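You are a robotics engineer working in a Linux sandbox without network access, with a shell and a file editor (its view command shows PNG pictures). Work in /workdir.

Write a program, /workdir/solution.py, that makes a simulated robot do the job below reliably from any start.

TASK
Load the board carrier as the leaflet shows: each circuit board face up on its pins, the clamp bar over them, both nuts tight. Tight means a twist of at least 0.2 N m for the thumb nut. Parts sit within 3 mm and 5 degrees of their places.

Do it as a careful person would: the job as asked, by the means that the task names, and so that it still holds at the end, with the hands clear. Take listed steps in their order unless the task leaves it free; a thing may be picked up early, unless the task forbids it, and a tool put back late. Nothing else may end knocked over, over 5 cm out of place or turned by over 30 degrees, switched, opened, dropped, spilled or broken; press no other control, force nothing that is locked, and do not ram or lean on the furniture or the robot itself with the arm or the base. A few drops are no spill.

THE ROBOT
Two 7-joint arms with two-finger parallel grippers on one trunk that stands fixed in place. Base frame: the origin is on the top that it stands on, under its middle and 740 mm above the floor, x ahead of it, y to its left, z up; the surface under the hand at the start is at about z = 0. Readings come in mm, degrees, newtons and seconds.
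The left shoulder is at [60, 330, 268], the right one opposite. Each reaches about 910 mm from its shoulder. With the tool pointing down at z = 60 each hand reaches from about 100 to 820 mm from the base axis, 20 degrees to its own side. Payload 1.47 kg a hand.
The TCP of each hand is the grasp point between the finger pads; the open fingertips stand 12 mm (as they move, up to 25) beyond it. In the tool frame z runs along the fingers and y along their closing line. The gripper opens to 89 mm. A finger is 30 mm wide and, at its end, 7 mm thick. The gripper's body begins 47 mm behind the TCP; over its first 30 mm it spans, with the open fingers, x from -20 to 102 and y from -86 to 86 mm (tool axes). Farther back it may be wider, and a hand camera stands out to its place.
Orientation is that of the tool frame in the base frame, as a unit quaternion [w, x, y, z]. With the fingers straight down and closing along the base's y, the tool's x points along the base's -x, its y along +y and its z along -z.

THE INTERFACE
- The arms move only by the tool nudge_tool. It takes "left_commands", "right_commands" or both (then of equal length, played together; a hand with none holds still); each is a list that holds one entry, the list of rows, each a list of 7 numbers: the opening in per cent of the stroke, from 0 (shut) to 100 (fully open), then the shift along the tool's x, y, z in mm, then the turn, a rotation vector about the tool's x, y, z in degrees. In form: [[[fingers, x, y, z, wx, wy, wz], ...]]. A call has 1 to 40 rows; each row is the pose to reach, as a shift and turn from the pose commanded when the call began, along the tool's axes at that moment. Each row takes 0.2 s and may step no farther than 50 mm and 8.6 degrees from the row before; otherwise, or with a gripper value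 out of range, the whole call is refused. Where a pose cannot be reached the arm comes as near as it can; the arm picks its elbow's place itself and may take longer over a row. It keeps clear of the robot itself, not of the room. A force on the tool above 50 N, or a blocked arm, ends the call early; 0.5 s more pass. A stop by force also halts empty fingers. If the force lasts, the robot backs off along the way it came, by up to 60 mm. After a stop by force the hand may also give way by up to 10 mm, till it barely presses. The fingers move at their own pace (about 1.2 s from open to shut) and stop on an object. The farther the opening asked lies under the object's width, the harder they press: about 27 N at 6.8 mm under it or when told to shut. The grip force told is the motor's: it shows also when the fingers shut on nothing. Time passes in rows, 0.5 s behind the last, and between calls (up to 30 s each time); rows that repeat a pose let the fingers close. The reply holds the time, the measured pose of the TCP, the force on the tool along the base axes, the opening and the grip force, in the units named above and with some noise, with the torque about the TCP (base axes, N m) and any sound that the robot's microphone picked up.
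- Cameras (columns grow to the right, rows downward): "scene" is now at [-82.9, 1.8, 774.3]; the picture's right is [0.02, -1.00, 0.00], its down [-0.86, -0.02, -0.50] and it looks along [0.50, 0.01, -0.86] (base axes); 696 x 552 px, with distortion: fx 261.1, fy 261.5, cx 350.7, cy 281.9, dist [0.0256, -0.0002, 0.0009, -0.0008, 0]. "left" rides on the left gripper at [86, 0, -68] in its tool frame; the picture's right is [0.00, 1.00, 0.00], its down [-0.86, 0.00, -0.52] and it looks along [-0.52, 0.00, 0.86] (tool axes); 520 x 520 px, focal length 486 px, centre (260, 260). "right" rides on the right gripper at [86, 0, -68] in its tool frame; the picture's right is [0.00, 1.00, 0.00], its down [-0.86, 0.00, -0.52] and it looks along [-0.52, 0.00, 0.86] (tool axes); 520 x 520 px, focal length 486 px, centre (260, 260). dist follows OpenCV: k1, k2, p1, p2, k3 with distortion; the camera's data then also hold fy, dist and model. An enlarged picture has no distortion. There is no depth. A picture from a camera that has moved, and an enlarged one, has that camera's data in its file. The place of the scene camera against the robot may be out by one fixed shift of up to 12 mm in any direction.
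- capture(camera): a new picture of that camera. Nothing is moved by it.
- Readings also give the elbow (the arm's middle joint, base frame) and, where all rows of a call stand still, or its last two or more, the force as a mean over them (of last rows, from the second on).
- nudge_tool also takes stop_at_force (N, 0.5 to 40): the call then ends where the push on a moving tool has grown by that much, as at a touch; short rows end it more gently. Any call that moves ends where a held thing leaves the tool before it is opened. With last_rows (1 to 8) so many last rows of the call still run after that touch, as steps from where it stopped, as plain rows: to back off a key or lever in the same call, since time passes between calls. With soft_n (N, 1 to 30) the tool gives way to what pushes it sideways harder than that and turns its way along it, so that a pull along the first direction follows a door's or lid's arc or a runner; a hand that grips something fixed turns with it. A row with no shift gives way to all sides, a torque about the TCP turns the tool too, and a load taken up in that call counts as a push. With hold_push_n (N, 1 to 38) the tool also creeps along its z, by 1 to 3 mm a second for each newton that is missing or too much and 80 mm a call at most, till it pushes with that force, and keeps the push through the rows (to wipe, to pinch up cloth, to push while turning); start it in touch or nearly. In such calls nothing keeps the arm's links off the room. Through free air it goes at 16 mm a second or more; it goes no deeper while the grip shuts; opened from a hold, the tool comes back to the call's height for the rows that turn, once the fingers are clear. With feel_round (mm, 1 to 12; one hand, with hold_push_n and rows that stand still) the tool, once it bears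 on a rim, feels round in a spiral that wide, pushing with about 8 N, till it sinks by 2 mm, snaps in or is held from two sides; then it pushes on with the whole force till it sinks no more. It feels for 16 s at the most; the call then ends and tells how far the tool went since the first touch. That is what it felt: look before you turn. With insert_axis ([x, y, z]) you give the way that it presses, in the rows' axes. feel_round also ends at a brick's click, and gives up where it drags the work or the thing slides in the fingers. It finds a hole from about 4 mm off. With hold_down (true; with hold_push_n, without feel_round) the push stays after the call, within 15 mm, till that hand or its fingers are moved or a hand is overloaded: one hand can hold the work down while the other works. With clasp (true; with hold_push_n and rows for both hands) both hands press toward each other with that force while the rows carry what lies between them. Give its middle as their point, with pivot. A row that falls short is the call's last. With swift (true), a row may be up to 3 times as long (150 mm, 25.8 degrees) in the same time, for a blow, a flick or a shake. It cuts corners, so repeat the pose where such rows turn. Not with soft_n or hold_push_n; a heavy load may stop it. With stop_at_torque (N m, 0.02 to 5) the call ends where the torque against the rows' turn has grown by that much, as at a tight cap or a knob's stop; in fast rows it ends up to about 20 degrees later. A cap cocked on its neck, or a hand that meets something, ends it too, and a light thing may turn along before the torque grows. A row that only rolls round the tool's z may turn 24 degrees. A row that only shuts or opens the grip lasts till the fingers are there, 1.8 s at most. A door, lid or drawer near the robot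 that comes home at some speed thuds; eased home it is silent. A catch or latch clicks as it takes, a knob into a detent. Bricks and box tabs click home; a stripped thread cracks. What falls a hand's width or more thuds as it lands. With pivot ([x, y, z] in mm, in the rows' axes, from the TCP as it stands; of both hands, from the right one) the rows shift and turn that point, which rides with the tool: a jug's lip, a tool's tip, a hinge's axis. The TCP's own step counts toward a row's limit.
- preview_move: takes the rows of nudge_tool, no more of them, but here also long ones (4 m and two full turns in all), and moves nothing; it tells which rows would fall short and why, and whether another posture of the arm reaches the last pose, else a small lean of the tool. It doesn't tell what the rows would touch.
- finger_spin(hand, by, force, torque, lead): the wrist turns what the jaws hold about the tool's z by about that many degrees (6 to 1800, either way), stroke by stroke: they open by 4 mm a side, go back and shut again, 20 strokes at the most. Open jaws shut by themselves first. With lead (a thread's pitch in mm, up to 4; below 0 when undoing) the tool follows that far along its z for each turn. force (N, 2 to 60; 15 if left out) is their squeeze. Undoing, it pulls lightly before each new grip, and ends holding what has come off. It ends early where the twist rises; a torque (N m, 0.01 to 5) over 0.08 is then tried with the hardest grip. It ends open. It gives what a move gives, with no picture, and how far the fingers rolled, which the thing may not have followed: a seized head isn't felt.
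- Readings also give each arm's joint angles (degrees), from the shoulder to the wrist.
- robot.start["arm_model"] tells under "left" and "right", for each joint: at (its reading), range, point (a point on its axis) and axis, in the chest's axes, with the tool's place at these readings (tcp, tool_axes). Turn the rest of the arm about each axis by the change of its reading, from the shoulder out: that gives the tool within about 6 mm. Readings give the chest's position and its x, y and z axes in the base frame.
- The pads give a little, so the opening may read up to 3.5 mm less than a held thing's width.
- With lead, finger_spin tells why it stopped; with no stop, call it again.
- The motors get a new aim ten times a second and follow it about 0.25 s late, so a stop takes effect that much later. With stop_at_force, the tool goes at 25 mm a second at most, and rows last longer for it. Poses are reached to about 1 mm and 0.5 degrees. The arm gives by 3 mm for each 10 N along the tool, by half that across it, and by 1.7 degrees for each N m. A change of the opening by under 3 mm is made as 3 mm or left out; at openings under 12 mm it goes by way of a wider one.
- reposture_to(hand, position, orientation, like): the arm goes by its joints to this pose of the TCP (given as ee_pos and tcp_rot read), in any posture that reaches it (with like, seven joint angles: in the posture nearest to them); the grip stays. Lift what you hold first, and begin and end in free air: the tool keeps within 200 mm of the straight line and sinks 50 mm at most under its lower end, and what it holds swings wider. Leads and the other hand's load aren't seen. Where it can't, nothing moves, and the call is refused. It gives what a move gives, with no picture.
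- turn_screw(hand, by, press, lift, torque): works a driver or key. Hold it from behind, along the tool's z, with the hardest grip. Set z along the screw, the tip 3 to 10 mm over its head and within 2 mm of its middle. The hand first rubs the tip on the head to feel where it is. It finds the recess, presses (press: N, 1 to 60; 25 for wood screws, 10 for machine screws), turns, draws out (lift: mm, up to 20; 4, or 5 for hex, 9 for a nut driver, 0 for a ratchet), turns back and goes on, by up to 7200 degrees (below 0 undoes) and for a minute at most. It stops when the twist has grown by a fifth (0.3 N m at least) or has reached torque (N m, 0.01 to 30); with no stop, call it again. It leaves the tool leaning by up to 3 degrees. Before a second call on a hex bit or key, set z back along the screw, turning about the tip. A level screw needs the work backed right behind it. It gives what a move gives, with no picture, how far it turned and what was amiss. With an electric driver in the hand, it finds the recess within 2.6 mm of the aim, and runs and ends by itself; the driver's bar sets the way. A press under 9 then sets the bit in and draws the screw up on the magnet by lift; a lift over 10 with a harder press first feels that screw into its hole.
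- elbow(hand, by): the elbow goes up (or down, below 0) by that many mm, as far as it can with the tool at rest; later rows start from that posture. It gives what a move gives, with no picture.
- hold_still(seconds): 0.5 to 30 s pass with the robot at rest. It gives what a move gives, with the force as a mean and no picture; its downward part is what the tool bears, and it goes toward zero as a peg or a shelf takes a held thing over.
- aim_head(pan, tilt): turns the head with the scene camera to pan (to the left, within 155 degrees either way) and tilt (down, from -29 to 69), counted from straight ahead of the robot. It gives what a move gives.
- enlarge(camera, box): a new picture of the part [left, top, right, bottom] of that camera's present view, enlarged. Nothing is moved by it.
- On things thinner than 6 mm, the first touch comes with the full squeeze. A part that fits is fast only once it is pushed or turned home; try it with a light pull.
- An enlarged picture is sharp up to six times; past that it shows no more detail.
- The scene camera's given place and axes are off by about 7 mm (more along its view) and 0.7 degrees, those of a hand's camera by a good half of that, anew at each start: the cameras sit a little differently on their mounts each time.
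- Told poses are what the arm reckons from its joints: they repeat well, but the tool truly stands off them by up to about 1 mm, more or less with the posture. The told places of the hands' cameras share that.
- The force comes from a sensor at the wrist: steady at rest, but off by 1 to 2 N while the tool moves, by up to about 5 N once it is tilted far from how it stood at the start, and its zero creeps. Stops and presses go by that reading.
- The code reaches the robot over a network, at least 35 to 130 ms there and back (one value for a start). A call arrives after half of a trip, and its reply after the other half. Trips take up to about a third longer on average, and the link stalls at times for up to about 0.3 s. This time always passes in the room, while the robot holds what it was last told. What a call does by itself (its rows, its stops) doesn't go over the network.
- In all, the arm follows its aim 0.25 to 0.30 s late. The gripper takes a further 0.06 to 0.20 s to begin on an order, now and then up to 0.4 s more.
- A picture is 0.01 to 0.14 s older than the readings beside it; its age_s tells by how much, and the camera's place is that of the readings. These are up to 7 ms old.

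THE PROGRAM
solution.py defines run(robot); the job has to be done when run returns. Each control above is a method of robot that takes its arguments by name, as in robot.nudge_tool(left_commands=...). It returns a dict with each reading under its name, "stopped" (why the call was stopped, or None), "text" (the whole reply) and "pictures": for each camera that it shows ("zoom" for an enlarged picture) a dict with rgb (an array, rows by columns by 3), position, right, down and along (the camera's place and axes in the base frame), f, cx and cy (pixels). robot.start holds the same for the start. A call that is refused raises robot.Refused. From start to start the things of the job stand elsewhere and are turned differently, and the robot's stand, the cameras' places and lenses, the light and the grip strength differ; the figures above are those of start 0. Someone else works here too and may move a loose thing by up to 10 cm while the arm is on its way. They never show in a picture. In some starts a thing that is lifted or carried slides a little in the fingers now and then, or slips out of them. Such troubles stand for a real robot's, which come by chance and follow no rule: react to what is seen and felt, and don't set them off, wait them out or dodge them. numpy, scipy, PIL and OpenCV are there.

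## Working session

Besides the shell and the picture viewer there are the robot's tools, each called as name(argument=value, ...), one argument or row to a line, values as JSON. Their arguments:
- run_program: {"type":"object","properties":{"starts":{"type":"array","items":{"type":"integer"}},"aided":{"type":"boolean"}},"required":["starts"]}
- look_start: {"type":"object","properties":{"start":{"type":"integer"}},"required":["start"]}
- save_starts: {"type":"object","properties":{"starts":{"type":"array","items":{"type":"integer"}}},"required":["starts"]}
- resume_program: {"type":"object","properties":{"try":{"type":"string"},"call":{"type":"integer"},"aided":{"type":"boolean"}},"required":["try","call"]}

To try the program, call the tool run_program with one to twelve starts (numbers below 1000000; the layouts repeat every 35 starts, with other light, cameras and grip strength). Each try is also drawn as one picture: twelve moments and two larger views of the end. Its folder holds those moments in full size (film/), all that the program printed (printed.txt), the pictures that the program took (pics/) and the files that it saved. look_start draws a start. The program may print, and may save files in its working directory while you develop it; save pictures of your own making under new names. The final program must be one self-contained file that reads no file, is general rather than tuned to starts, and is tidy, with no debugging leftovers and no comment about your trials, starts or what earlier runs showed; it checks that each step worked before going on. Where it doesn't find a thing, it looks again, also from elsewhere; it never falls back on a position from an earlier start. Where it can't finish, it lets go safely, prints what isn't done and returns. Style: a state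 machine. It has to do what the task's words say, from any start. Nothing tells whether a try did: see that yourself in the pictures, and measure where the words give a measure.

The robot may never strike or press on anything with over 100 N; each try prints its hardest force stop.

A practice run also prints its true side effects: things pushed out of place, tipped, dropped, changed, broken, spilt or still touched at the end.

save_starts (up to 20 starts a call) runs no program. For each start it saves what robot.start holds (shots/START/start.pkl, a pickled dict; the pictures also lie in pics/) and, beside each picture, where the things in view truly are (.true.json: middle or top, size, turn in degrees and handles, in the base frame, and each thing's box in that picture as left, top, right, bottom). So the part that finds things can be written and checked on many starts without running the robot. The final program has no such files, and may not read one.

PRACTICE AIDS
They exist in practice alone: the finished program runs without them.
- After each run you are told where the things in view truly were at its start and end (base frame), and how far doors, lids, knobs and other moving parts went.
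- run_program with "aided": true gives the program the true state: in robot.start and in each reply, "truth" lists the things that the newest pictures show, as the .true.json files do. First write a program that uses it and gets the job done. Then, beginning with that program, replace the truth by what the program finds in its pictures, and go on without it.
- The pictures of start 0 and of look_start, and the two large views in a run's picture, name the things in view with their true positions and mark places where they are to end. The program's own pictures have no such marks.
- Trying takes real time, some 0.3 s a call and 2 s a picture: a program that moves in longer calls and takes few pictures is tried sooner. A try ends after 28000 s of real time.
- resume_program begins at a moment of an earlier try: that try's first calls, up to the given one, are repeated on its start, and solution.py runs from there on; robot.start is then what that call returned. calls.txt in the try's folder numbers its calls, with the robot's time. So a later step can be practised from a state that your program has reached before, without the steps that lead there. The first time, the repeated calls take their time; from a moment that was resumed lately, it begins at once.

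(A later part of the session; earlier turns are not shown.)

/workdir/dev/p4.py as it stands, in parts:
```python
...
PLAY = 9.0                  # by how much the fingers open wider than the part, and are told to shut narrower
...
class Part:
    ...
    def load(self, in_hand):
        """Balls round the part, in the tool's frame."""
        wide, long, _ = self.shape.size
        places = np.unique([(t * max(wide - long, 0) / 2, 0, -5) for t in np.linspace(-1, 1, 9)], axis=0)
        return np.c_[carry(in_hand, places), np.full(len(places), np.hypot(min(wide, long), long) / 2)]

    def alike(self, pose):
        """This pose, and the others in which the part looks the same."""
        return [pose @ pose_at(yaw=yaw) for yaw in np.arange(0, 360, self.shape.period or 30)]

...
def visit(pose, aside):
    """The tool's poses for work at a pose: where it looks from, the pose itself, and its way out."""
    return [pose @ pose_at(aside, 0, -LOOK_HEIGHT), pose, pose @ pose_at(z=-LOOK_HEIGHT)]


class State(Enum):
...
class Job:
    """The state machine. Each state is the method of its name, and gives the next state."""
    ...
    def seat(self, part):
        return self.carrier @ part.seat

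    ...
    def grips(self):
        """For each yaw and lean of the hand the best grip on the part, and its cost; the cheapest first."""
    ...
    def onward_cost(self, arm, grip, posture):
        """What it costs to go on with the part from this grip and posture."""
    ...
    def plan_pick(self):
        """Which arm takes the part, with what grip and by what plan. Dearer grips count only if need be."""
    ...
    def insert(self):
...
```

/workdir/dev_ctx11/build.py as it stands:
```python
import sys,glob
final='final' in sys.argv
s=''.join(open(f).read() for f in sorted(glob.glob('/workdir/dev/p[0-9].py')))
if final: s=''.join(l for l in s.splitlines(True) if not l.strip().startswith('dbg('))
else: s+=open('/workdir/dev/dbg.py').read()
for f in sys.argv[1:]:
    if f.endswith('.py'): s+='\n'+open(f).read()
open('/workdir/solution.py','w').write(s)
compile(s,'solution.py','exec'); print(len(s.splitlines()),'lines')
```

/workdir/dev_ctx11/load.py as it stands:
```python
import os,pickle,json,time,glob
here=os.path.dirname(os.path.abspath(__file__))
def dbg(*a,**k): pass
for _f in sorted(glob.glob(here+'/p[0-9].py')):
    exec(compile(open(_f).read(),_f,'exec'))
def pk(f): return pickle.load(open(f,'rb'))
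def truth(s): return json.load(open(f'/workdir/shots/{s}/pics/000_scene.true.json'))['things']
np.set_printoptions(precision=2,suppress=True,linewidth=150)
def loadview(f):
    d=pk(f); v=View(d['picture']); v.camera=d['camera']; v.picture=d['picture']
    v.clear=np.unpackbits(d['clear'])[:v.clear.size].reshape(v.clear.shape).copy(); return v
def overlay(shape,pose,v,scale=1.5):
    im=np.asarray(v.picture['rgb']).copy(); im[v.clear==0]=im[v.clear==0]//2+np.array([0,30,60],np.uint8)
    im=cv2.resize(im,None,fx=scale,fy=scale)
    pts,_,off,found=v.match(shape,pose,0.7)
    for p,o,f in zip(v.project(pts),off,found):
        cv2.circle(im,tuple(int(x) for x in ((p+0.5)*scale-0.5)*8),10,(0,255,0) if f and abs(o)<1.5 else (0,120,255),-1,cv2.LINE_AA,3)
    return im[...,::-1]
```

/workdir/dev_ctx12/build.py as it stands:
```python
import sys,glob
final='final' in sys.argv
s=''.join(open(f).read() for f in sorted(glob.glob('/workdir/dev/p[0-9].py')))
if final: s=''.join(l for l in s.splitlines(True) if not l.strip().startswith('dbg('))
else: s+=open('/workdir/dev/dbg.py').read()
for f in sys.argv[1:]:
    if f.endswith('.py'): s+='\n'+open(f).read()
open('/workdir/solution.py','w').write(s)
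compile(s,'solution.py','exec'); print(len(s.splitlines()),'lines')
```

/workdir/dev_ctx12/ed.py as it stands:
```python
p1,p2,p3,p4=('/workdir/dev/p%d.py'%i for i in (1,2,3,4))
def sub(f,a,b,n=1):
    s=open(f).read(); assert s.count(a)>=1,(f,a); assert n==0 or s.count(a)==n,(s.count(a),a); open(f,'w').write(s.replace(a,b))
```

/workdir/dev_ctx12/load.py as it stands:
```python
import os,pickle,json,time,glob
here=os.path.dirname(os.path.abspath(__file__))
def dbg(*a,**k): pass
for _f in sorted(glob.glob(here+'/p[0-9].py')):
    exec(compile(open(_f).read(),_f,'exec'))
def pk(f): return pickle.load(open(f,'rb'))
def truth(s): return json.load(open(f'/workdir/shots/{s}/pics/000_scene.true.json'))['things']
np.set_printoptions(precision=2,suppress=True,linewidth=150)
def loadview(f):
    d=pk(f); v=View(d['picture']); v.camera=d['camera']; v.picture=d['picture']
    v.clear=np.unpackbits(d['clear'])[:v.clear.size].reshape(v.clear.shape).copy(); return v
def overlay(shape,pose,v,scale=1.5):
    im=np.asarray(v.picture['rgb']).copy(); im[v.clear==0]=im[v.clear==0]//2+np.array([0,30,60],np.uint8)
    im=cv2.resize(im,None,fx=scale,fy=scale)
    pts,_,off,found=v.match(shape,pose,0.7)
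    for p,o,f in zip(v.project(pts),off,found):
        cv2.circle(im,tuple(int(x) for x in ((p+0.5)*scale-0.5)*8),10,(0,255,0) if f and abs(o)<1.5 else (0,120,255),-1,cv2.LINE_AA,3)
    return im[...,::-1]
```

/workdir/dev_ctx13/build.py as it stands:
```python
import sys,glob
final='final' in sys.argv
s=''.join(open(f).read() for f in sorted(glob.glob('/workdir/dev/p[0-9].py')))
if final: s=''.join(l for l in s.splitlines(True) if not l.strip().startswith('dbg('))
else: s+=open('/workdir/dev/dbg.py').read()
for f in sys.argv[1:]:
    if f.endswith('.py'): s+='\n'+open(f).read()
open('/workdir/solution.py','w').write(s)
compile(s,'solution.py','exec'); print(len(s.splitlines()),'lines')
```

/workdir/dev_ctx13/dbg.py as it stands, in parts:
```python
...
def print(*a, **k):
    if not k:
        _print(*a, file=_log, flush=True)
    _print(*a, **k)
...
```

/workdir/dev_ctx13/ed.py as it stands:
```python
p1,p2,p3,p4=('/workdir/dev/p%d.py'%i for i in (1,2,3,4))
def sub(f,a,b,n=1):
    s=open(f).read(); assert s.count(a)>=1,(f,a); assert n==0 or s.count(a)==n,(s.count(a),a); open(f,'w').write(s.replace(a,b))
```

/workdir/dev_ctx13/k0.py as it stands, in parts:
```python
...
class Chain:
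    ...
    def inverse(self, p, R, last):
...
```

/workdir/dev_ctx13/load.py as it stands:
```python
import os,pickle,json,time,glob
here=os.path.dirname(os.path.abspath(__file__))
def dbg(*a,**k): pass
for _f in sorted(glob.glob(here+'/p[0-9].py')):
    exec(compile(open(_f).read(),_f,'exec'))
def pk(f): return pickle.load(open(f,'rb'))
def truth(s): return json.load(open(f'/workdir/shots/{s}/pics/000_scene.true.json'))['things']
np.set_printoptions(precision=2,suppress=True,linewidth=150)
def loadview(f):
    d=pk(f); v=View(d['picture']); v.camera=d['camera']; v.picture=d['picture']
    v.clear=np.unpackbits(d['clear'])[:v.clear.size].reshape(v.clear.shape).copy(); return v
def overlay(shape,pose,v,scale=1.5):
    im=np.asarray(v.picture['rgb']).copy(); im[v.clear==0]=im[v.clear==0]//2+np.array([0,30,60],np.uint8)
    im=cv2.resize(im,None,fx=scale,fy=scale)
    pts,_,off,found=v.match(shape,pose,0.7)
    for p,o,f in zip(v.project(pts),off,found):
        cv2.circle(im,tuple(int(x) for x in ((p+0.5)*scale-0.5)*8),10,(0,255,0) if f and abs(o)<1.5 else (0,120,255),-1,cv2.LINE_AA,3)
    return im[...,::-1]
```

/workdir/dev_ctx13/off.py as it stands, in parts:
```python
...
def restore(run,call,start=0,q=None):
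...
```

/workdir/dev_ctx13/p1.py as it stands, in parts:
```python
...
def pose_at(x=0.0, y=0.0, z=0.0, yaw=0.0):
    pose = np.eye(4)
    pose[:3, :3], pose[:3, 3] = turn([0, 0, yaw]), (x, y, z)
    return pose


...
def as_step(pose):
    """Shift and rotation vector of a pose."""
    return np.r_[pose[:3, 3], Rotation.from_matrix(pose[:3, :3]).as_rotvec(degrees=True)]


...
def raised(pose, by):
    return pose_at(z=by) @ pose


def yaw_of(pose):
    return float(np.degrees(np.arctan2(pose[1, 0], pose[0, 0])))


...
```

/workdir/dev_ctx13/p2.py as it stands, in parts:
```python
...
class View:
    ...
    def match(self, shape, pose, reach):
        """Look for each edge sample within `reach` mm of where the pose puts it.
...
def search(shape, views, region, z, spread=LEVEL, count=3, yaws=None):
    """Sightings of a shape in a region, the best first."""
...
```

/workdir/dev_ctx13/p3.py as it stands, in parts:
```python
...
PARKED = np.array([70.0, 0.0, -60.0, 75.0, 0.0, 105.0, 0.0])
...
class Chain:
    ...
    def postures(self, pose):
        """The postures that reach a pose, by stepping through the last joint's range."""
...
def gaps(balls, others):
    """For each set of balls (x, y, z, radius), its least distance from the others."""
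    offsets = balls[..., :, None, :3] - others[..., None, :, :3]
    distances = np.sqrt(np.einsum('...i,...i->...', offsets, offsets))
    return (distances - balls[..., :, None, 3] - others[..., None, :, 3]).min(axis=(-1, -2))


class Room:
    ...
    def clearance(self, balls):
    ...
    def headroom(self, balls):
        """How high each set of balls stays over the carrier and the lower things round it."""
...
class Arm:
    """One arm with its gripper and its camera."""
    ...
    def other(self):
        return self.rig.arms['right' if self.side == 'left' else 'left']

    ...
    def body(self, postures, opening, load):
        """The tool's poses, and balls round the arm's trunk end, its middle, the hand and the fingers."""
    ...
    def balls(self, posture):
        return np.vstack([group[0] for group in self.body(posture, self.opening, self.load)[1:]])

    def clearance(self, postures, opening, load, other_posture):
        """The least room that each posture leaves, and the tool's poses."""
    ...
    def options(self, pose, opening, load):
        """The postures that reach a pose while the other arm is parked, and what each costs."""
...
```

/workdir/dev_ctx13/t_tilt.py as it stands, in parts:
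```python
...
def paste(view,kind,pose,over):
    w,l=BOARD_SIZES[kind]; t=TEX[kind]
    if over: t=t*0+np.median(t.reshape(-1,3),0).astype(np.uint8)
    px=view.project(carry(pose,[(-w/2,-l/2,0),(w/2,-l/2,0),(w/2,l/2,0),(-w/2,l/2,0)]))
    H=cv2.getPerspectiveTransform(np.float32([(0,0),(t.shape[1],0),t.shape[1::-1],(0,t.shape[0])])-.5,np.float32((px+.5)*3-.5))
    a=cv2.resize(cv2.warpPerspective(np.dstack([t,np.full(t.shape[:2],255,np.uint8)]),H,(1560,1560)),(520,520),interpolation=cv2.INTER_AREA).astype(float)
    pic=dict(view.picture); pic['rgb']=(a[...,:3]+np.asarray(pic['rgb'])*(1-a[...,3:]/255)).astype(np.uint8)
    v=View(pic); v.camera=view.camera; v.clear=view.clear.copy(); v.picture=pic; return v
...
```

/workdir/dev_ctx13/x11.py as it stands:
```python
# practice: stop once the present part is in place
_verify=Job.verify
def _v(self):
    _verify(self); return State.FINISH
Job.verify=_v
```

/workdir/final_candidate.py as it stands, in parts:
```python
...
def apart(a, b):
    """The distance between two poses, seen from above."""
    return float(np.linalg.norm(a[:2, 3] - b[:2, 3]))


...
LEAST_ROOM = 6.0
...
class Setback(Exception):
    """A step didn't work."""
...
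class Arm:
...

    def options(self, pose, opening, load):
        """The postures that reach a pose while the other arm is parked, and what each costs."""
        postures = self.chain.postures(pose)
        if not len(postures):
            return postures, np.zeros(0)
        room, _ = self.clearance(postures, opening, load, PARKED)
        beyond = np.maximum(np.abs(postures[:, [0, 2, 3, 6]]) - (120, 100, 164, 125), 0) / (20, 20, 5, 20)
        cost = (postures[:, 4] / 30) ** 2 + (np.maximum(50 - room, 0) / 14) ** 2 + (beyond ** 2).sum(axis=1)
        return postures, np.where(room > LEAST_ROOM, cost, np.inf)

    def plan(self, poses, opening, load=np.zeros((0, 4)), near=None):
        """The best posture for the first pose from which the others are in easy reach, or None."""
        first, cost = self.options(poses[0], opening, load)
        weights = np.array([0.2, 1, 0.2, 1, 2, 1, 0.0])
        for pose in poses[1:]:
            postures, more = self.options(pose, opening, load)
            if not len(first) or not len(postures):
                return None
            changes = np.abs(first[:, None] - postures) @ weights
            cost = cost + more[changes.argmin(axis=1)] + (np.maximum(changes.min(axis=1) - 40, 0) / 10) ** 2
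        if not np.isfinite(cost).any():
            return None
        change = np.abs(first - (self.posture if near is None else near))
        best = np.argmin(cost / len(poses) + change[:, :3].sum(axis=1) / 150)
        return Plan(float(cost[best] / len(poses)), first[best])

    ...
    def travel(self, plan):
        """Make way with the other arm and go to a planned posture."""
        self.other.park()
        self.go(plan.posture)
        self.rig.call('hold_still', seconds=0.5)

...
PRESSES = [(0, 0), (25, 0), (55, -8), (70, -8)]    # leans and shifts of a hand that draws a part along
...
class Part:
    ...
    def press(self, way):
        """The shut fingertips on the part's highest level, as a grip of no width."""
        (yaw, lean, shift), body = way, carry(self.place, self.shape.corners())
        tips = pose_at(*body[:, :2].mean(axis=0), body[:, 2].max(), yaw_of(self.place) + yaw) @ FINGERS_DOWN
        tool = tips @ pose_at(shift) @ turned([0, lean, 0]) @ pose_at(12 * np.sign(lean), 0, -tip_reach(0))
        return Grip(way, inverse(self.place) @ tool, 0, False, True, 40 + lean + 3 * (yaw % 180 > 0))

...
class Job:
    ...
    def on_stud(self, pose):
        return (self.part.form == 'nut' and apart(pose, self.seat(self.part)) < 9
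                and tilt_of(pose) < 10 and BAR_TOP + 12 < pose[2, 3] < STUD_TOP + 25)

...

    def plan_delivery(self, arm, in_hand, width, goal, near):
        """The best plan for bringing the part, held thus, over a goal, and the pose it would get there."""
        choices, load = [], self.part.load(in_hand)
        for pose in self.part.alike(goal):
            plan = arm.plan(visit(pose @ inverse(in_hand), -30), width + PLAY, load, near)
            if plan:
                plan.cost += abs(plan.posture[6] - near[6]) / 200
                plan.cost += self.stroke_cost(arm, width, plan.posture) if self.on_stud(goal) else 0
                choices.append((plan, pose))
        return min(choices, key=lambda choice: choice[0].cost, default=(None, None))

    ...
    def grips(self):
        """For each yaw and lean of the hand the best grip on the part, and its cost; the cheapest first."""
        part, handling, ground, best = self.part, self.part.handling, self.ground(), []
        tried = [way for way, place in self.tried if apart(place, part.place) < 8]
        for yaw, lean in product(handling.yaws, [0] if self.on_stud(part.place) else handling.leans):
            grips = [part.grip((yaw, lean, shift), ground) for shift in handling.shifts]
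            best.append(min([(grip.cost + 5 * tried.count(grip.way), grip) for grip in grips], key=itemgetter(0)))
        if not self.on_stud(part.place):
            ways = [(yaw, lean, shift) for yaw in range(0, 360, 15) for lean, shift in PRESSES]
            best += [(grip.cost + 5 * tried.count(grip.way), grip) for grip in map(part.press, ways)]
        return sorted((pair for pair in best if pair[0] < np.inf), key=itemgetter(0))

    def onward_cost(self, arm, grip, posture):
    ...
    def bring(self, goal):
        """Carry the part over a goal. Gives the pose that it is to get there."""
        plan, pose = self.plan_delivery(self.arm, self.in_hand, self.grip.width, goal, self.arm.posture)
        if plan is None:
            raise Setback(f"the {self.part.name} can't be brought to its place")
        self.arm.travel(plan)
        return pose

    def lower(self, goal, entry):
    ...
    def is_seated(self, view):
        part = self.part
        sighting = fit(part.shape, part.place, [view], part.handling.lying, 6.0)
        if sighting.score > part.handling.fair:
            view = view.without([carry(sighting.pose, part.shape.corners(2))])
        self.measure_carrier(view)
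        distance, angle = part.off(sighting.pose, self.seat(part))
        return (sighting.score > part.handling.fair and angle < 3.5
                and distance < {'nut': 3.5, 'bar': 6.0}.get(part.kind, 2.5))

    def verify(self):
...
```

```bash
cd /workdir && python dev/build.py >/dev/null && cat dev/off.py | head -50; grep -n "^LEAST_ROOM\|^BASE_RADIUS\|^ROLL_LIMIT" dev/p*.py; cat > dev/t_418.py <<'EOF'
import sys; sys.path.insert(0,'/workdir/dev')
from off import *
job=restore('056_start418',69); p=job.part; P=p.place.copy()
print(P[:3,3],yaw_of(P))
for dx,dy,dyaw in [(0,0,0),(-2,0,0),(-4,0,0),(2,0,0),(0,3,0),(0,-3,0),(0,0,2),(0,0,-2),(-8,0,0)]:
    p.place=pose_at(dx,dy)@P@pose_at(yaw=dyaw)
    out=[]
    for cost,grip in job.grips():
        if not grip.width: break
        grasp=p.place@grip.pose
        for arm in job.arms:
            rooms=[]
            for pose in visit(grasp,0)[:2]:
                ps=arm.chain.postures(pose)
                rooms.append(round(float(arm.clearance(ps,grip.opening,np.zeros((0,4)),PARKED)[0].max()),1) if len(ps) else None)
            if None not in rooms and min(rooms)>-5:
                plan=arm.plan(visit(grasp,0),grip.opening)
                out.append((arm.side[0],grip.way,round(float(cost),1),rooms,plan and round(job.onward_cost(arm,grip,plan.posture),1)))
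    print(dx,dy,dyaw,out)
EOF
python dev/t_418.py 2>&1 | cut -c1-600
```

```text
import sys; sys.path.insert(0,'/workdir/dev')
import load
from load import *
import __main__
for _k in ('Part','Room','Sighting','Plan'): setattr(__main__,_k,getattr(load,_k))
class Fake:
    class Refused(Exception): pass
def restore(run,call,start=0,q=None):
    d=pk(f'/workdir/runs/{run}/job{call:03d}.pkl')
    f=Fake(); f.start=dict(pk(f'/workdir/shots/{start}/start.pkl'))
    job=Job(f); job.rig.room.__dict__.update(d.pop('room'))
    for s,m in d.pop('model').items(): job.rig.arms[s].chain.__dict__.update(m)
    for s,m in d.pop('arms').items(): job.rig.arms[s].__dict__.update(m)
    for p,x in zip(job.parts,d.pop('parts')): p.__dict__.update(x)
    i=d.pop('part'); job.part=None if i is None else job.parts[i]
    a=d.pop('arm'); job.arm=a and job.rig.arms[a]
    r=d.pop('readings',None)
    d.pop('state'); job.__dict__.update(d); job.grip=job.grip and Grip(**({'endwise':False}|job.grip))
    if r: job.rig.readings=r
    else:
        for s,arm in job.rig.arms.items():
            qq=(q or {}).get(s,PARKED); pose=arm.chain.forward(np.array([qq],float))[0][0]
            f.start[s+'_joint angles']=list(qq); f.start[s+'_ee_pos']=list(pose[:3,3]); f.start[s+'_tcp_rot']=list(np.roll(Rotation.from_matrix(pose[:3,:3]).as_quat(),1)); f.start[s+'_opening']=arm.fingers*.89
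    return job
dev/p3.py:7:BASE_RADIUS = 74.0
dev/p3.py:9:LEAST_ROOM = 6.0
dev/p3.py:10:ROLL_LIMIT = 155.0
[195.62 338.99  16.62] -93.15844973567297
0 0 0 [('r', (-90, 0, 0), 0.4, [20.0, 17.7], np.float64(4.2)), ('r', (-90, -15, 0), 3.9, [61.5, 46.0], inf), ('l', (90, 28, 0), 7.3, [30.8, 2.4], None), ('l', (-90, -28, 0), 7.3, [77.4, 25.6], inf)]
-2 0 0 [('r', (-90, 0, 0), 0.4, [18.0, 15.8], np.float64(4.2)), ('r', (-90, -15, 0), 3.9, [59.5, 44.0], inf), ('l', (90, 28, 0), 7.3, [28.8, 0.5], None), ('l', (-90, -28, 0), 7.3, [75.4, 25.6], inf)]
-4 0 0 [('r', (-90, 0, 0), 0.4, [16.0, 13.8], np.float64(4.2)), ('r', (-90, -15, 0), 3.9, [57.5, 42.0], inf), ('l', (90, 28, 0), 7.3, [26.8, -1.5], None), ('l', (-90, -28, 0), 7.3, [73.4, 25.6], inf)]
2 0 0 [('r', (-90, 0, 0), 0.4, [22.0, 19.7], np.float64(4.2)), ('r', (-90, -15, 0), 3.9, [63.5, 48.0], inf), ('l', (90, 28, 0), 7.3, [32.8, 4.4], None), ('l', (-90, -28, 0), 7.3, [79.4, 25.6], inf)]
0 3 0 [('r', (-90, 0, 0), 0.4, [20.2, 18.0], np.float64(4.2)), ('r', (-90, -15, 0), 3.9, [61.1, 45.6], inf), ('l', (90, 28, 0), 7.3, [31.1, 2.8], None), ('l', (-90, -28, 0), 7.3, [77.1, 25.6], inf)]
0 -3 0 [('r', (-90, 0, 0), 0.4, [19.8, 17.6], np.float64(4.2)), ('r', (-90, -15, 0), 3.9, [61.9, 46.4], inf), ('l', (90, 28, 0), 7.3, [30.6, 2.2], None), ('l', (-90, -28, 0), 7.3, [77.8, 25.6], inf)]
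0 0 2 [('r', (-90, 0, 0), 0.4, [20.0, 17.7], np.float64(4.2)), ('r', (-90, -15, 0), 3.9, [62.4, 46.9], inf), ('l', (90, 28, 0), 7.3, [30.8, 2.3], None), ('l', (-90, -28, 0), 7.3, [78.3, 25.6], inf)]
0 0 -2 [('r', (-90, 0, 0), 0.4, [20.0, 17.7], np.float64(4.2)), ('r', (-90, -15, 0), 3.9, [60.5, 45.0], inf), ('l', (90, 28, 0), 7.3, [30.8, 2.7], None), ('r', (90, 28, 0), 7.3, [30.8, 2.6], None), ('l', (-90, -28, 0), 7.3, [76.5, 25.6], inf), ('r', (-90, -28, 0), 7.3, [76.4, 25.6], inf)]
-8 0 0 [('r', (-90, 0, 0), 0.4, [12.0, 9.8], np.float64(4.2)), ('r', (-90, -15, 0), 3.9, [53.6, 38.1], inf), ('l', (-90, -28, 0), 7.3, [69.5, 25.6], inf)]
```

```bash
cd /workdir && grep -n "class Room" -A50 dev/p3.py; sed -n 270,290p dev/p4.py; cat > dev/t_418.py <<'EOF'
import sys; sys.path.insert(0,'/workdir/dev')
from off import *
job=restore('056_start418',69); p=job.part
print('room',{k:(np.round(v,1).tolist() if isinstance(v,np.ndarray) else v) for k,v in job.rig.room.__dict__.items()})
for cost,grip in job.grips()[:12]:
    if not grip.width: break
    ih=inverse(grip.pose); load=p.load(ih)
    for arm in job.arms:
        if not arm.plan(visit(p.place@grip.pose,0),grip.opening): continue
        for pose in p.alike(job.seat(p)):
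            res=[]
            for v in visit(pose@inverse(ih),-30):
                ps=arm.chain.postures(v)
                if not len(ps): res.append(None); continue
                tools,trunk,middle,hand,fingers=arm.body(ps,grip.width+PLAY,load)
                high,end=np.concatenate([middle,hand],1),np.concatenate([hand,fingers],1)
                moving=np.concatenate([trunk[:,5:],middle,end],1)
                A=np.array([job.rig.room.clearance(moving),gaps(end,trunk),gaps(moving,arm.other.balls(PARKED)),2*job.rig.room.headroom(high)])
                k=A.min(0).argmax(); res.append((len(ps),A[:,k].round().tolist()))
            print(arm.side,grip.way,res)
EOF
python dev/t_418.py 2>&1 | cut -c1-900
```

```text
90:class Room:
91-    """What the arms must keep off: the cabinet, the back wall, the leaflet and the head's post."""
92-    POST = np.array([(0, 0, 20, 54), (0, 0, 60, 45), (-40, 0, 100, 30), (-80, 0, 105, 35), (-110, 0, 774, 100)]
93-                    + [(x, y, 97, 12) for x in (10, 28, 45, 62) for y in (-15, 15)]
94-                    + [(22 - z / 4, 0, z, 26) for z in range(125, 700, 40)], float)
95-
96-    def __init__(self):
97-        self.cabinet, self.leaflet, self.carrier, self.pan = NARROW_ROOM, None, None, 3.0
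98-
99-    def post(self, pan):
100-        """Balls round the post, which turns with the head."""
101-        return np.c_[carry(pose_at(yaw=pan), self.POST[:, :3]), self.POST[:, 3]]
102-
103-    def clearance(self, balls):
104-        places, radii = balls[..., :3], balls[..., 3]
105-        distance = np.minimum(self.cabinet - places[..., 1], BENCH_FAR - places[..., 0])
106-        if self.leaflet is not None:
107-            face = carry(inverse(self.leaflet), places)
108-            behind = carry(inverse(level(self.leaflet, 0)), places)[..., 1] - LEAFLET_DEEP
109-            off = np.maximum.reduce([face[..., 2], behind, places[..., 2] - LEAFLET_TALL])
110-            beside = np.abs(face[..., 0]) - LEAFLET_WIDE / 2
111-            distance = np.minimum(distance, np.hypot(np.maximum(off, 0), np.maximum(beside, 0)))
112-        return np.minimum((distance - radii).min(axis=-1), gaps(balls, self.post(self.pan)))
113-
114-    def headroom(self, balls):
115-        """How high each set of balls stays over the carrier and the lower things round it."""
116-        tops = STUD_TOP
117-        if self.carrier is not None:
118-            beside = np.abs(carry(inverse(self.carrier), balls[..., :3])[..., :2]) - np.divide(CARRIER_SIZE, 2)
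119-            tops = np.where(beside.max(axis=-1) < balls[..., 3], STUD_TOP, NUT_TALL)
120-        return (balls[..., 2] - balls[..., 3] - tops).min(axis=-1)
121-
122-
123-@dataclass
124-class Plan:
125-    cost: float
126-    posture: np.ndarray
127-
128-
129-class Rig:
130-    """The robot, with its newest readings."""
131-
132-    def __init__(self, robot):
133-        self.robot, self.readings, self.room = robot, robot.start, Room()
134-        self.arms = {side: Arm(self, side) for side in ('left', 'right')}
135-
136-    def call(self, control, **arguments):
137-        try:
138-            reply = getattr(self.robot, control)(**arguments)
139-        except self.robot.Refused as refusal:
140-            raise Setback(f'{control} was refused: {refusal}') from refusal
            return State.LOCATE
        return State.SURVEY if self.turn_post_away() else State.CALIBRATE

    def turn_post_away(self):
        """Choose another pan if the post's bracket would be in the way of turning a nut."""
        room = self.rig.room
        studs = np.array([(*self.seat(nut)[:2, 3], 97, 0) for nut in self.nuts])
        pan = next((pan for pan in (room.pan, 20, -20, 35, -35) if gaps(studs, room.post(pan)) > 54), room.pan)
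        changed, room.pan = pan != room.pan, pan
        return changed

    def map_room(self):
        """Note what the arms must keep off. Gives whether all of it was seen."""
        room, view = self.rig.room, self.scene[0]
        edge, leaflet = find_bench_edge(view), find_leaflet(view, self.bench())
        room.cabinet = room.cabinet if edge is None else edge
        room.leaflet = room.leaflet if leaflet is None else leaflet
        dbg('print', 'room', room.cabinet, room.leaflet is not None and as_step(level(room.leaflet, 0)))
        return edge is not None and leaflet is not None

    def calibrate(self):
room {'cabinet': 540.0, 'leaflet': [[-0.1, 0.5, -0.9, 527.7], [-1.0, -0.0, 0.1, 60.3], [-0.0, 0.9, 0.5, -3.1], [0.0, 0.0, 0.0, 1.0]], 'carrier': [[0.1, -1.0, -0.0, 221.7], [1.0, 0.1, -0.0, -25.8], [0.0, -0.0, 1.0, 11.0], [0.0, 0.0, 0.0, 1.0]], 'pan': 3.0}
right (-90, 0, 0) [(84, [66.0, 230.0, 224.0, 203.0]), (81, [6.0, 219.0, 208.0, 83.0]), (79, [48.0, 219.0, 208.0, 203.0])]
right (-90, -15, 0) [(69, [27.0, 214.0, 203.0, 211.0]), (76, [-16.0, 212.0, 196.0, 80.0]), (71, [11.0, 210.0, 189.0, 196.0])]
```

```bash
cd /workdir && nproc && cat > dev/t_margin.py <<'EOF'
import sys,re,glob,os; sys.path.insert(0,'/workdir/dev')
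os.environ['OMP_NUM_THREADS']='1'; os.environ['OPENBLAS_NUM_THREADS']='1'
from off import *
import load
from multiprocessing import Pool
runs={}
for R in sorted(glob.glob('/workdir/runs/0[345]*_start*')):
    try: L=open(R+'/log.txt').read()
    except Exception: continue
    if 'RESUMED' in L or 'STATE SURVEY' not in L or 'WIND second nut' not in L or 'APPROACH narrow board on pad 1' not in L: continue
    runs[int(R.split('start')[-1])%35]=R
def one(k):
    R=runs[k]; run=R.split('/')[-1]; seen=set(); out=[]
    for l in open(R+'/log.txt'):
        m=re.match(r'STATE APPROACH (.*) t=\d+ call (\d+)',l)
        if not m or m[1] in seen: continue
        seen.add(m[1])
        best=None
        for lr in (14,10,8,6):
            job=restore(run,int(m[2])); job.tried=[]
            Arm.options.__globals__['LEAST_ROOM']=lr
            try:
                a,g,p=job.plan_pick()
                if g.width: best=lr; break
            except Setback: pass
        if best!=14: out.append((m[1],best))
    return k,run,out
if __name__=='__main__':
    print('missing',[k for k in range(35) if k not in runs])
    with Pool(int(sys.argv[1])) as P:
        for r in P.imap(one,sorted(runs)):
            if r[2]: print(r,flush=True)
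EOF
time timeout 500 python dev/t_margin.py $(nproc) 2>&1 | tail -40 | cut -c1-250
```

```text
2
missing []
(3, '042_start248', [('narrow board on pad 6', 6)])
(5, '050_start320', [('second nut', 10)])
(32, '051_start382', [('first nut', 10)])
(33, '042_start278', [('small board on pad 3', 6)])
real	2m42.766s
user	5m17.101s
sys	0m0.501s
```

```bash
cd /workdir && python - <<'EOF'
import glob,json
from PIL import Image
import numpy as np
rows=[]
for run,xy in (('055_start415',(333,218)),('055_start404',(266,162)),('055_start388',(291,114))):
    fs=[]
    for f in sorted(glob.glob(f'runs/{run}/pics/*_right.png')+glob.glob(f'runs/{run}/pics/*_left.png')):
        j=json.load(open(f[:-3]+'json')); p=np.array(j['position']); a=np.array(j['along'])
        hit=p+a*(45-p[2])/a[2]
        if int(f.split('/')[-1][:3])>230 and np.hypot(*(hit[:2]-xy))<45: fs.append(f)
    print(run,[f.split('/')[-1][:-4] for f in fs]); rows.append(fs)
    C=[l.split() for l in open(f'runs/{run}/calls.txt')]
    t=[float(c[1]) for c in C]
    s=''
    for i,c in enumerate(C):
        if 235<=int(c[0])<=345: s+={'nudge_tool':'%.0f '%(t[i]-t[i-1]),'capture':'C(%s) '%c[0],'reposture_to':'R ','hold_still':''}.get(c[3],c[3]+' ')
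    print(s)
W=Image.new('RGB',(7*190,3*190))
for r,fs in enumerate(rows):
    for i,f in enumerate(fs[:7]):
        W.paste(Image.open(f).crop((150,130,370,350)).resize((190,190)),(i*190,r*190))
W.save('/workdir/m415.png')
EOF
```

```text
055_start415 ['259_left', '276_left', '280_left', '284_left', '293_left', '297_left', '301_left', '306_left', '315_left', '319_left', '323_left', '339_left', '398_left', '401_left', '492_left']
1 1 1 2 1 C(240) 2 R C(244) 3 2 C(247) 2 1 1 1 1 1 2 2 C(256) 2 R C(260) 3 2 C(263) 2 1 2 1 C(268) R C(270) enlarge enlarge enlarge 2 R C(277) 5 R C(281) 3 2 C(284) 2 4 1 2 4 2 4 1 2 4 2 2 2 2 C(299) 3 R R C(304) 3 2 C(307) 2 1 2 R C(313) 2 1 1 4 2 4 2 4 2 4 2 4 1 4 2 4 1 4 2 4 2 4 2 4 2 4 2 4 2 4 2 1 
055_start404 ['256_left', '275_left', '280_left', '283_left', '289_left', '293_left', '297_left', '325_left', '406_left', '409_left', '450_left']
1 1 1 2 C(239) 2 R C(243) 3 2 C(246) 2 1 1 2 1 C(252) 2 R C(256) 3 2 C(259) 2 1 1 1 1 1 1 3 2 2 4 2 4 1 2 4 2 3 1 2 4 2 3 2 1 C(285) 9 R R C(290) 2 3 C(293) 2 1 2 R 2 3 1 2 8 R C(306) 4 2 C(309) 2 2 2 R C(315) 2 1 1 4 2 4 2 4 2 4 3 4 2 4 2 4 2 4 2 4 2 4 2 4 2 4 2 4 2 4 
055_start388 ['257_right', '274_right', '279_left', '283_left', '291_left', '295_left', '299_left', '319_left', '392_left', '396_left', '453_left']
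1 2 1 C(238) 2 R R C(243) 3 2 C(246) 2 1 1 1 1 1 1 C(254) 2 R C(258) 3 2 C(261) 2 1 1 1 1 1 1 3 2 4 2 4 2 4 2 3 1 1 C(280) 4 R R C(285) 2 2 C(288) 2 2 2 R C(294) 2 2 1 4 1 2 4 2 4 1 2 4 2 4 2 1 4 2 3 1 2 4 2 4 1 2 4 2 4 2 1 4 2 3 1 1 4 2 1 1 1 1 2 1 1 1 2 1 C(343) 2 R 
```

View /workdir/m415.png

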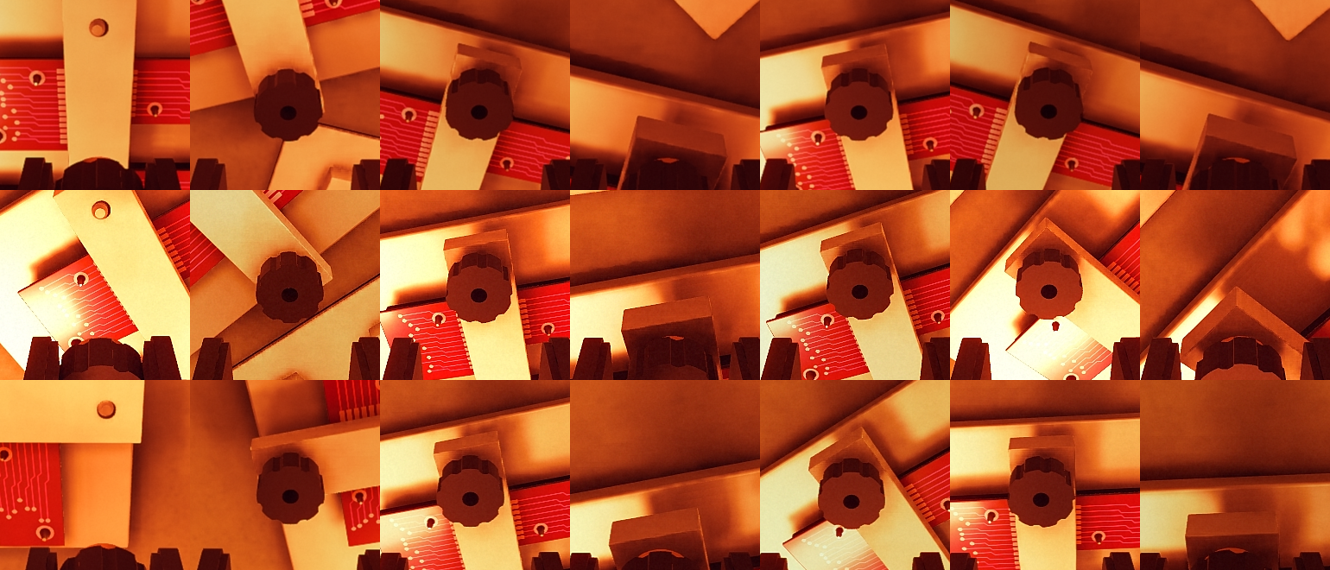

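```bash
cd /workdir; grep -c "isn't in its seat" runs/0[45][0-9]_start*/printed.txt | grep -v ":0" | tr '\n' ' '; echo; python - <<'EOF'
import glob,re
# how each first start of the first nut ended
for R in sorted(glob.glob('/workdir/runs/0[45]*_start*')):
    try: L=open(R+'/log.txt').read()
    except Exception: continue
    if 'RESUMED' in L: continue
    m=re.search(r'STATE WIND first nut.*?\n(.*?)STATE VERIFY.*?placed ([\d.]+) ([\d.]+) ([-\d.]+)',L,re.S)
    if not m: continue
    r=re.findall(r'roll (-?\d+) .* tilt ([\d.]+) .* T \[(.*?)\]',m[1])
    fw=[(int(a),float(t),float(T.split()[2])) for a,t,T in r if int(a)>0]
    tot=sum(a for a,_,_ in fw)
    if fw and (fw[-1][2]>0.07 or float(m[2])>3.0): print(R[-12:],'turned',tot,'last',fw[-4:],'off %.1f tilt %.1f'%(float(m[2]),float(m[3])))
EOF
```

```text
runs/042_start258/printed.txt:1 runs/042_start269/printed.txt:1 runs/051_start350/printed.txt:1 runs/055_start388/printed.txt:2 runs/055_start402/printed.txt:1 runs/055_start404/printed.txt:2 runs/055_start415/printed.txt:3 
042_start258 turned 504 last [(6, 0.49, 0.06), (6, 0.41, 0.06), (6, 0.49, 0.03), (6, 0.32, 0.1)] off 3.5 tilt 1.0
051_start350 turned 502 last [(6, 1.4, 0.08), (6, 1.15, 0.09), (6, 1.31, 0.09), (6, 1.24, 0.1)] off 4.6 tilt 2.1
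```

```bash
cd /workdir && grep -n "^STATE.*pad 3" runs/056_start418/log.txt; cat > dev/x23.py <<'EOF'
# practice: how near the post does the robot let the hand go
def _i(self):
    arm=self.arm; seat=self.seat(self.part)
    for lift in (0,10):
      for d in (0,4,8,12,16,22,30):
        target=raised(seat@inverse(self.in_hand),lift)@pose_at(x=d)
        ps,_=arm.options(target,self.grip.opening,arm.load)
        room=arm.clearance(ps,self.grip.opening,arm.load,PARKED)[0].max()
        r=self.rig.robot.preview_move(**{f'{arm.side}_commands':[[[arm.fingers,*map(float,as_step(inverse(arm.aim)@target))]]]})
        _p('PROBE',lift,d,round(float(room),1),r['text'][:160].replace('\n',' '))
    return State.FINISH
Job.insert=_i
Job.finish=lambda self:None
EOF
python - <<'EOF'
import glob,re
import numpy as np
D=[]
for R in sorted(glob.glob('/workdir/runs/0[45]*_start*')):
    try: L=open(R+'/log.txt').read()
    except Exception: continue
    if 'RESUMED' in L: continue
    m=re.findall(r'STATE VERIFY (?:first|second) nut.*?  placed ([\d.]+) ([\d.]+) ([-\d.]+)',L,re.S)
    if len(m)>=4: D+=[tuple(map(float,x)) for x in m[-2:]]
D=np.array(D); print(len(D),np.percentile(D[:,0],[5,50,90,97,100]).round(2),np.percentile(D[:,2],[0,5,50,95,100]).round(2))
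EOF
```

```text
99:STATE APPROACH small board on pad 3 t=115 call 69
107:STATE GRASP small board on pad 3 t=123 call 74
115:STATE CARRY small board on pad 3 t=133 call 80
118:STATE INSERT small board on pad 3 t=138 call 82
129:STATE VERIFY small board on pad 3 t=145 call 88
133:STATE CHOOSE small board on pad 3 t=145 call 89
94 [0.18 0.73 1.2  1.6  1.83] [-1.53 -1.19 -0.17  0.88  1.43]
```

```bash
cd /workdir && python dev/resumes.py 056_start418:82 && python dev/build.py dev/_resume.py dev/x23.py
```

```text
2011 lines
```

resume_program(
  try="056_start418",
  call=82,
)

```text
start 418: the program ran to its end; ended at 138 s after 14 calls; force stops 0; side effects: board small is still touched; picture: runs/057_start418/film.png
truly, at the start (base frame, mm): board carrier middle [222.0, -26.0, 20.0], turned 84.0 degrees; narrow circuit board middle [292.0, 333.0, 16.0], turned -93.0 degrees; large circuit board middle [364.0, -307.0, 16.0], turned -90.0 degrees; small circuit board middle [196.0, 339.0, 16.0], turned -93.0 degrees; square circuit board middle [287.0, 249.0, 16.0], turned -93.0 degrees; square circuit board middle [460.0, -306.0, 16.0], turned 90.0 degrees; narrow circuit board middle [365.0, -391.0, 16.0], turned 90.0 degrees; large circuit board middle [192.0, 255.0, 16.0], turned 87.0 degrees; small circuit board middle [461.0, -390.0, 16.0], turned 90.0 degrees; clamp bar middle [460.0, -44.0, 6.0], turned -90.0 degrees; thumb nut middle [442.0, 329.0, 9.0], turned 91.0 degrees; thumb nut middle [406.0, 39.0, 9.0], turned -21.0 degrees; board rest middle [412.0, -349.0, 8.0], turned -90.0 degrees; leaflet middle [616.0, 53.0, 133.0], turned -94.0 degrees; board rest middle [242.0, 294.0, 8.0], turned -93.0 degrees
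truly, at the end (base frame, mm): board carrier middle [222.0, -26.0, 20.0], turned 84.0 degrees; narrow circuit board middle [167.0, -130.0, 22.0], turned 84.0 degrees; large circuit board middle [175.0, -60.0, 22.0], turned 84.0 degrees; small circuit board middle [222.0, 5.0, 83.0], turned 84.0 degrees; square circuit board middle [288.0, 249.0, 16.0], turned -93.0 degrees; narrow circuit board middle [365.0, -391.0, 16.0], turned 90.0 degrees; large circuit board middle [192.0, 255.0, 16.0], turned 87.0 degrees; clamp bar middle [460.0, -44.0, 6.0], turned -90.0 degrees; thumb nut middle [442.0, 329.0, 9.0], turned 91.0 degrees; thumb nut middle [406.0, 39.0, 9.0], turned -21.0 degrees; board rest middle [242.0, 294.0, 8.0], turned -93.0 degrees; leaflet middle [616.0, 53.0, 133.0], turned -94.0 degrees; board rest middle [412.0, -349.0, 8.0], turned -90.0 degrees
```

```bash
cd /workdir && cp final_candidate.py solution.py; cat runs/057_start418/printed.txt runs/057_start418/log.txt | grep PROBE | awk '!s[$0]++' | cut -c1-220
```

```text
PROBE 0 0 6.7 every row is in reach
PROBE 0 4 3.0 every row is in reach
PROBE 0 8 -0.6 every row is in reach
PROBE 0 12 -4.1 every row is in reach
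PROBE 0 16 -7.6 every row is in reach
PROBE 0 22 -12.4 every row is in reach
PROBE 0 30 -17.8 every row is in reach
PROBE 10 0 11.2 every row is in reach
PROBE 10 4 7.9 every row is in reach
PROBE 10 8 4.7 every row is in reach
PROBE 10 12 1.7 every row is in reach
PROBE 10 16 -1.3 every row is in reach
PROBE 10 22 -5.1 every row is in reach
PROBE 10 30 -9.2 every row is in reach
```

```bash
cd /workdir && python - <<'EOF'
import sys
sys.path.insert(0,'/workdir/dev')
from ed import *
sub(p4, '''        """For each yaw and lean of the hand the best grip on the part, and its cost; the cheapest first."""
        part, handling, ground, best = self.part, self.part.handling, self.ground(), []
        tried = [way for way, place in self.tried if apart(place, part.place) < 8]
        for yaw, lean in product(handling.yaws, [0] if self.on_stud(part.place) else handling.leans):
            grips = [part.grip((yaw, lean, shift), ground) for shift in handling.shifts]
            best.append(min([(grip.cost + 5 * tried.count(grip.way), grip) for grip in grips], key=itemgetter(0)))
        if not self.on_stud(part.place):
            ways = [(yaw, lean, shift) for yaw in range(0, 360, 15) for lean, shift in PRESSES]
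            best += [(grip.cost + 5 * tried.count(grip.way), grip) for grip in map(part.press, ways)]
        return sorted((pair for pair in best if pair[0] < np.inf), key=itemgetter(0))
''', '''        """The grips on the part and their costs, the cheapest first. Those that were tried here cost more."""
        part, handling, ground = self.part, self.part.handling, self.ground()
        leans, presses = ([0], []) if self.on_stud(part.place) else (handling.leans, PRESSES)
        grips = [part.grip(way, ground) for way in product(handling.yaws, leans, handling.shifts)]
        grips += [part.press((yaw, lean, shift)) for yaw in range(0, 360, 15) for lean, shift in presses]
        tried = [way for way, place in self.tried if apart(place, part.place) < 8]
        return sorted(((grip.cost + 5 * tried.count(grip.way), grip) for grip in grips if grip.cost < np.inf),
                      key=itemgetter(0))
''')
sub(p4, '''    def plan_delivery(self, arm, in_hand, width, goal, near):
''', '''    def plan_delivery(self, arm, in_hand, width, goal, near, least=LEAST_ROOM):
''')
sub(p4, '''width + PLAY, load, near)
''', '''width + PLAY, load, near, least)
''')
sub(p4, '''        """Carry the part over a goal. Gives the pose that it is to get there."""
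        plan, pose = self.plan_delivery(self.arm, self.in_hand, self.grip.width, goal, self.arm.posture)
        if plan is None:
            raise Setback(f"the {self.part.name} can't be brought to its place")
        self.arm.travel(plan)
''', '''        """Carry the part over a goal. Gives the pose that it is to get there."""
        arm, least = self.arm, LEAST_ROOM - 2       # the hold is never quite the planned one
        plan, pose = self.plan_delivery(arm, self.in_hand, self.grip.width, goal, arm.posture, least)
        if plan is None:
            raise Setback(f"the {self.part.name} can't be brought to its place")
        arm.travel(plan)
''')
sub(p4, '''        return (sighting.score > part.handling.fair and angle < 3.5
                and distance < {'nut': 3.5, 'bar': 6.0}.get(part.kind, 2.5))
''', '''        leeway = 2.5 if part.tight else {'nut': 3.5, 'bar': 6.0}.get(part.kind, 2.5)
        return sighting.score > part.handling.fair and angle < 3.5 and distance < leeway
''')
sub(p3, '''    def options(self, pose, opening, load):
''', '''    def options(self, pose, opening, load, least=LEAST_ROOM):
''')
sub(p3, '''np.where(room > LEAST_ROOM, cost, np.inf)''', '''np.where(room > least, cost, np.inf)''')
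sub(p3, '''    def plan(self, poses, opening, load=np.zeros((0, 4)), near=None):
''', '''    def plan(self, poses, opening, load=np.zeros((0, 4)), near=None, least=LEAST_ROOM):
''')
sub(p3, '''self.options(poses[0], opening, load)''', '''self.options(poses[0], opening, load, least)''')
sub(p3, '''            postures, more = self.options(pose, opening, load)''', '''            postures, more = self.options(pose, opening, load, least)''')
EOF
python dev/build.py && cat > dev/t_418.py <<'EOF'
import sys,time; sys.path.insert(0,'/workdir/dev')
from off import *
import re
for run,name in (('056_start418','small board on pad 3'),('042_start248','narrow board on pad 6'),('042_start248','large board on pad 2')):
  call=int(re.search(r'STATE APPROACH %s t=\d+ call (\d+)'%name,open(f'/workdir/runs/{run}/log.txt').read())[1])
  for dx,dp in ((0,0),(-1,0),(-3,0),(-6,0),(-3,-3),(-6,-4)):
    job=restore(run,call); job.tried=[]
    job.carrier=pose_at(dx)@job.carrier; job.rig.room.carrier=job.carrier; job.part.place=pose_at(dp)@job.part.place
    t=time.time()
    try: a,g,p=job.plan_pick(); print(run,name,dx,dp,a.side,g.way,g.width,round(p.cost,1),'%.1fs'%(time.time()-t))
    except Setback as e: print(run,dx,e)
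EOF
python dev/t_418.py 2>&1 | grep -v pick | cut -c1-200; cp final_candidate.py solution.py
```

```text
1968 lines
056_start418 small board on pad 3 0 0 right (-90, 0, 0) 34 4.8 0.2s
056_start418 small board on pad 3 -1 0 right (-90, 0, -8) 34 7.6 0.5s
056_start418 small board on pad 3 -3 0 right (-90, 0, -8) 34 7.6 0.5s
056_start418 small board on pad 3 -6 0 right (-90, 0, -8) 34 7.6 0.5s
056_start418 small board on pad 3 -3 -3 right (-90, 0, -8) 34 8.9 0.7s
056_start418 small board on pad 3 -6 -4 right (270, 0, 0) 0 6.1 1.6s
042_start248 narrow board on pad 6 0 0 left (90, 0, 16) 34 4.6 0.3s
042_start248 narrow board on pad 6 -1 0 left (90, 0, 16) 34 4.6 0.3s
042_start248 narrow board on pad 6 -3 0 left (90, 0, 16) 34 4.6 0.3s
042_start248 narrow board on pad 6 -6 0 left (90, 0, 16) 34 4.6 0.3s
042_start248 narrow board on pad 6 -3 -3 left (90, 0, 16) 34 5.4 0.4s
042_start248 narrow board on pad 6 -6 -4 left (90, 0, 16) 34 5.7 0.4s
042_start248 large board on pad 2 0 0 left (-90, 0, 8) 50 1.0 0.2s
042_start248 large board on pad 2 -1 0 left (-90, 0, 8) 50 1.0 0.2s
042_start248 large board on pad 2 -3 0 left (-90, 0, 8) 50 1.0 0.2s
042_start248 large board on pad 2 -6 0 left (-90, 0, 8) 50 1.0 0.2s
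042_start248 large board on pad 2 -3 -3 left (-90, 0, 8) 50 1.5 0.2s
042_start248 large board on pad 2 -6 -4 left (-90, 0, 8) 50 1.6 0.2s
```

```bash
cd /workdir && python - <<'EOF'
import sys
sys.path.insert(0,'/workdir/dev')
from ed import *
sub(p4, '''        """The grips on the part and their costs, the cheapest first. Those that were tried here cost more."""
        part, handling, ground = self.part, self.part.handling, self.ground()
        leans, presses = ([0], []) if self.on_stud(part.place) else (handling.leans, PRESSES)
        grips = [part.grip(way, ground) for way in product(handling.yaws, leans, handling.shifts)]
        grips += [part.press((yaw, lean, shift)) for yaw in range(0, 360, 15) for lean, shift in presses]
        tried = [way for way, place in self.tried if apart(place, part.place) < 8]
        return sorted(((grip.cost + 5 * tried.count(grip.way), grip) for grip in grips if grip.cost < np.inf),
                      key=itemgetter(0))
''', '''        """The grips on the part and their costs, the cheapest first.

        Those that were tried here cost more, and so do all shifts but the best for each yaw and lean.
        """
        part, handling, ground = self.part, self.part.handling, self.ground()
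        leans, presses = ([0], []) if self.on_stud(part.place) else (handling.leans, PRESSES)
        tried = [way for way, place in self.tried if apart(place, part.place) < 8]

        def ranked(grips):
            return sorted(((grip.cost + 5 * tried.count(grip.way), grip) for grip in grips), key=itemgetter(0))

        choices = ranked(part.press((yaw, lean, shift)) for yaw in range(0, 360, 15) for lean, shift in presses)
        for yaw, lean in product(handling.yaws, leans):
            best, *others = ranked(part.grip((yaw, lean, shift), ground) for shift in handling.shifts)
            choices += [best] + [(cost + 2, grip) for cost, grip in others]
        return sorted((choice for choice in choices if choice[0] < np.inf), key=itemgetter(0))
''')
EOF
python dev/build.py && python dev/t_418.py 2>&1 | grep -v pick | cut -c1-200; python dev/t_margin.py 2 2>&1 | tail; cp final_candidate.py solution.py
```

```text
1976 lines
056_start418 small board on pad 3 0 0 right (-90, 0, 0) 34 4.8 0.1s
056_start418 small board on pad 3 -1 0 right (-90, 0, -8) 34 7.6 0.5s
056_start418 small board on pad 3 -3 0 right (-90, 0, -8) 34 7.6 0.5s
056_start418 small board on pad 3 -6 0 right (-90, 0, -8) 34 7.6 0.5s
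056_start418 small board on pad 3 -3 -3 right (-90, 0, -8) 34 8.9 0.7s
056_start418 small board on pad 3 -6 -4 right (270, 0, 0) 0 6.1 1.4s
042_start248 narrow board on pad 6 0 0 left (90, 0, 0) 34 9.5 0.3s
042_start248 narrow board on pad 6 -1 0 left (90, 0, 0) 34 9.5 0.3s
042_start248 narrow board on pad 6 -3 0 left (90, 0, 0) 34 9.5 0.3s
042_start248 narrow board on pad 6 -6 0 left (90, 0, 16) 34 4.6 0.3s
042_start248 narrow board on pad 6 -3 -3 left (90, 0, 16) 34 5.4 0.3s
042_start248 narrow board on pad 6 -6 -4 left (90, 0, 16) 34 5.7 0.3s
042_start248 large board on pad 2 0 0 left (-90, 0, 0) 50 2.3 0.1s
042_start248 large board on pad 2 -1 0 left (-90, 0, 0) 50 2.3 0.1s
042_start248 large board on pad 2 -3 0 left (-90, 0, 0) 50 2.3 0.1s
042_start248 large board on pad 2 -6 0 left (-90, 0, 0) 50 2.3 0.1s
042_start248 large board on pad 2 -3 -3 left (-90, 0, 0) 50 3.0 0.1s
042_start248 large board on pad 2 -6 -4 left (-90, 0, 0) 50 3.2 0.1s
missing []
```

```bash
cd /workdir && grep -n "STATE APPROACH narrow board on pad 6" runs/042_start248/log.txt; cat > dev/x24.py <<'EOF'
# practice: only shifted grips
_grips=Job.grips
def _g(self):
    want=16 if self.part.kind=='narrow' else 8
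    return [(c,g) for c,g in _grips(self) if abs(g.way[2])==want and g.width]
Job.grips=_g
EOF
C=$(grep "STATE APPROACH narrow board on pad 6" runs/042_start248/log.txt | head -1 | sed 's/.*call //'); echo $C; python dev/resumes.py 056_start418:69 042_start248:$C && python dev/build.py dev/_resume.py dev/x11.py dev/x24.py
```

```text
195:STATE APPROACH narrow board on pad 6 t=188 call 124
208:STATE APPROACH narrow board on pad 6 t=197 call 131
124
2017 lines
```

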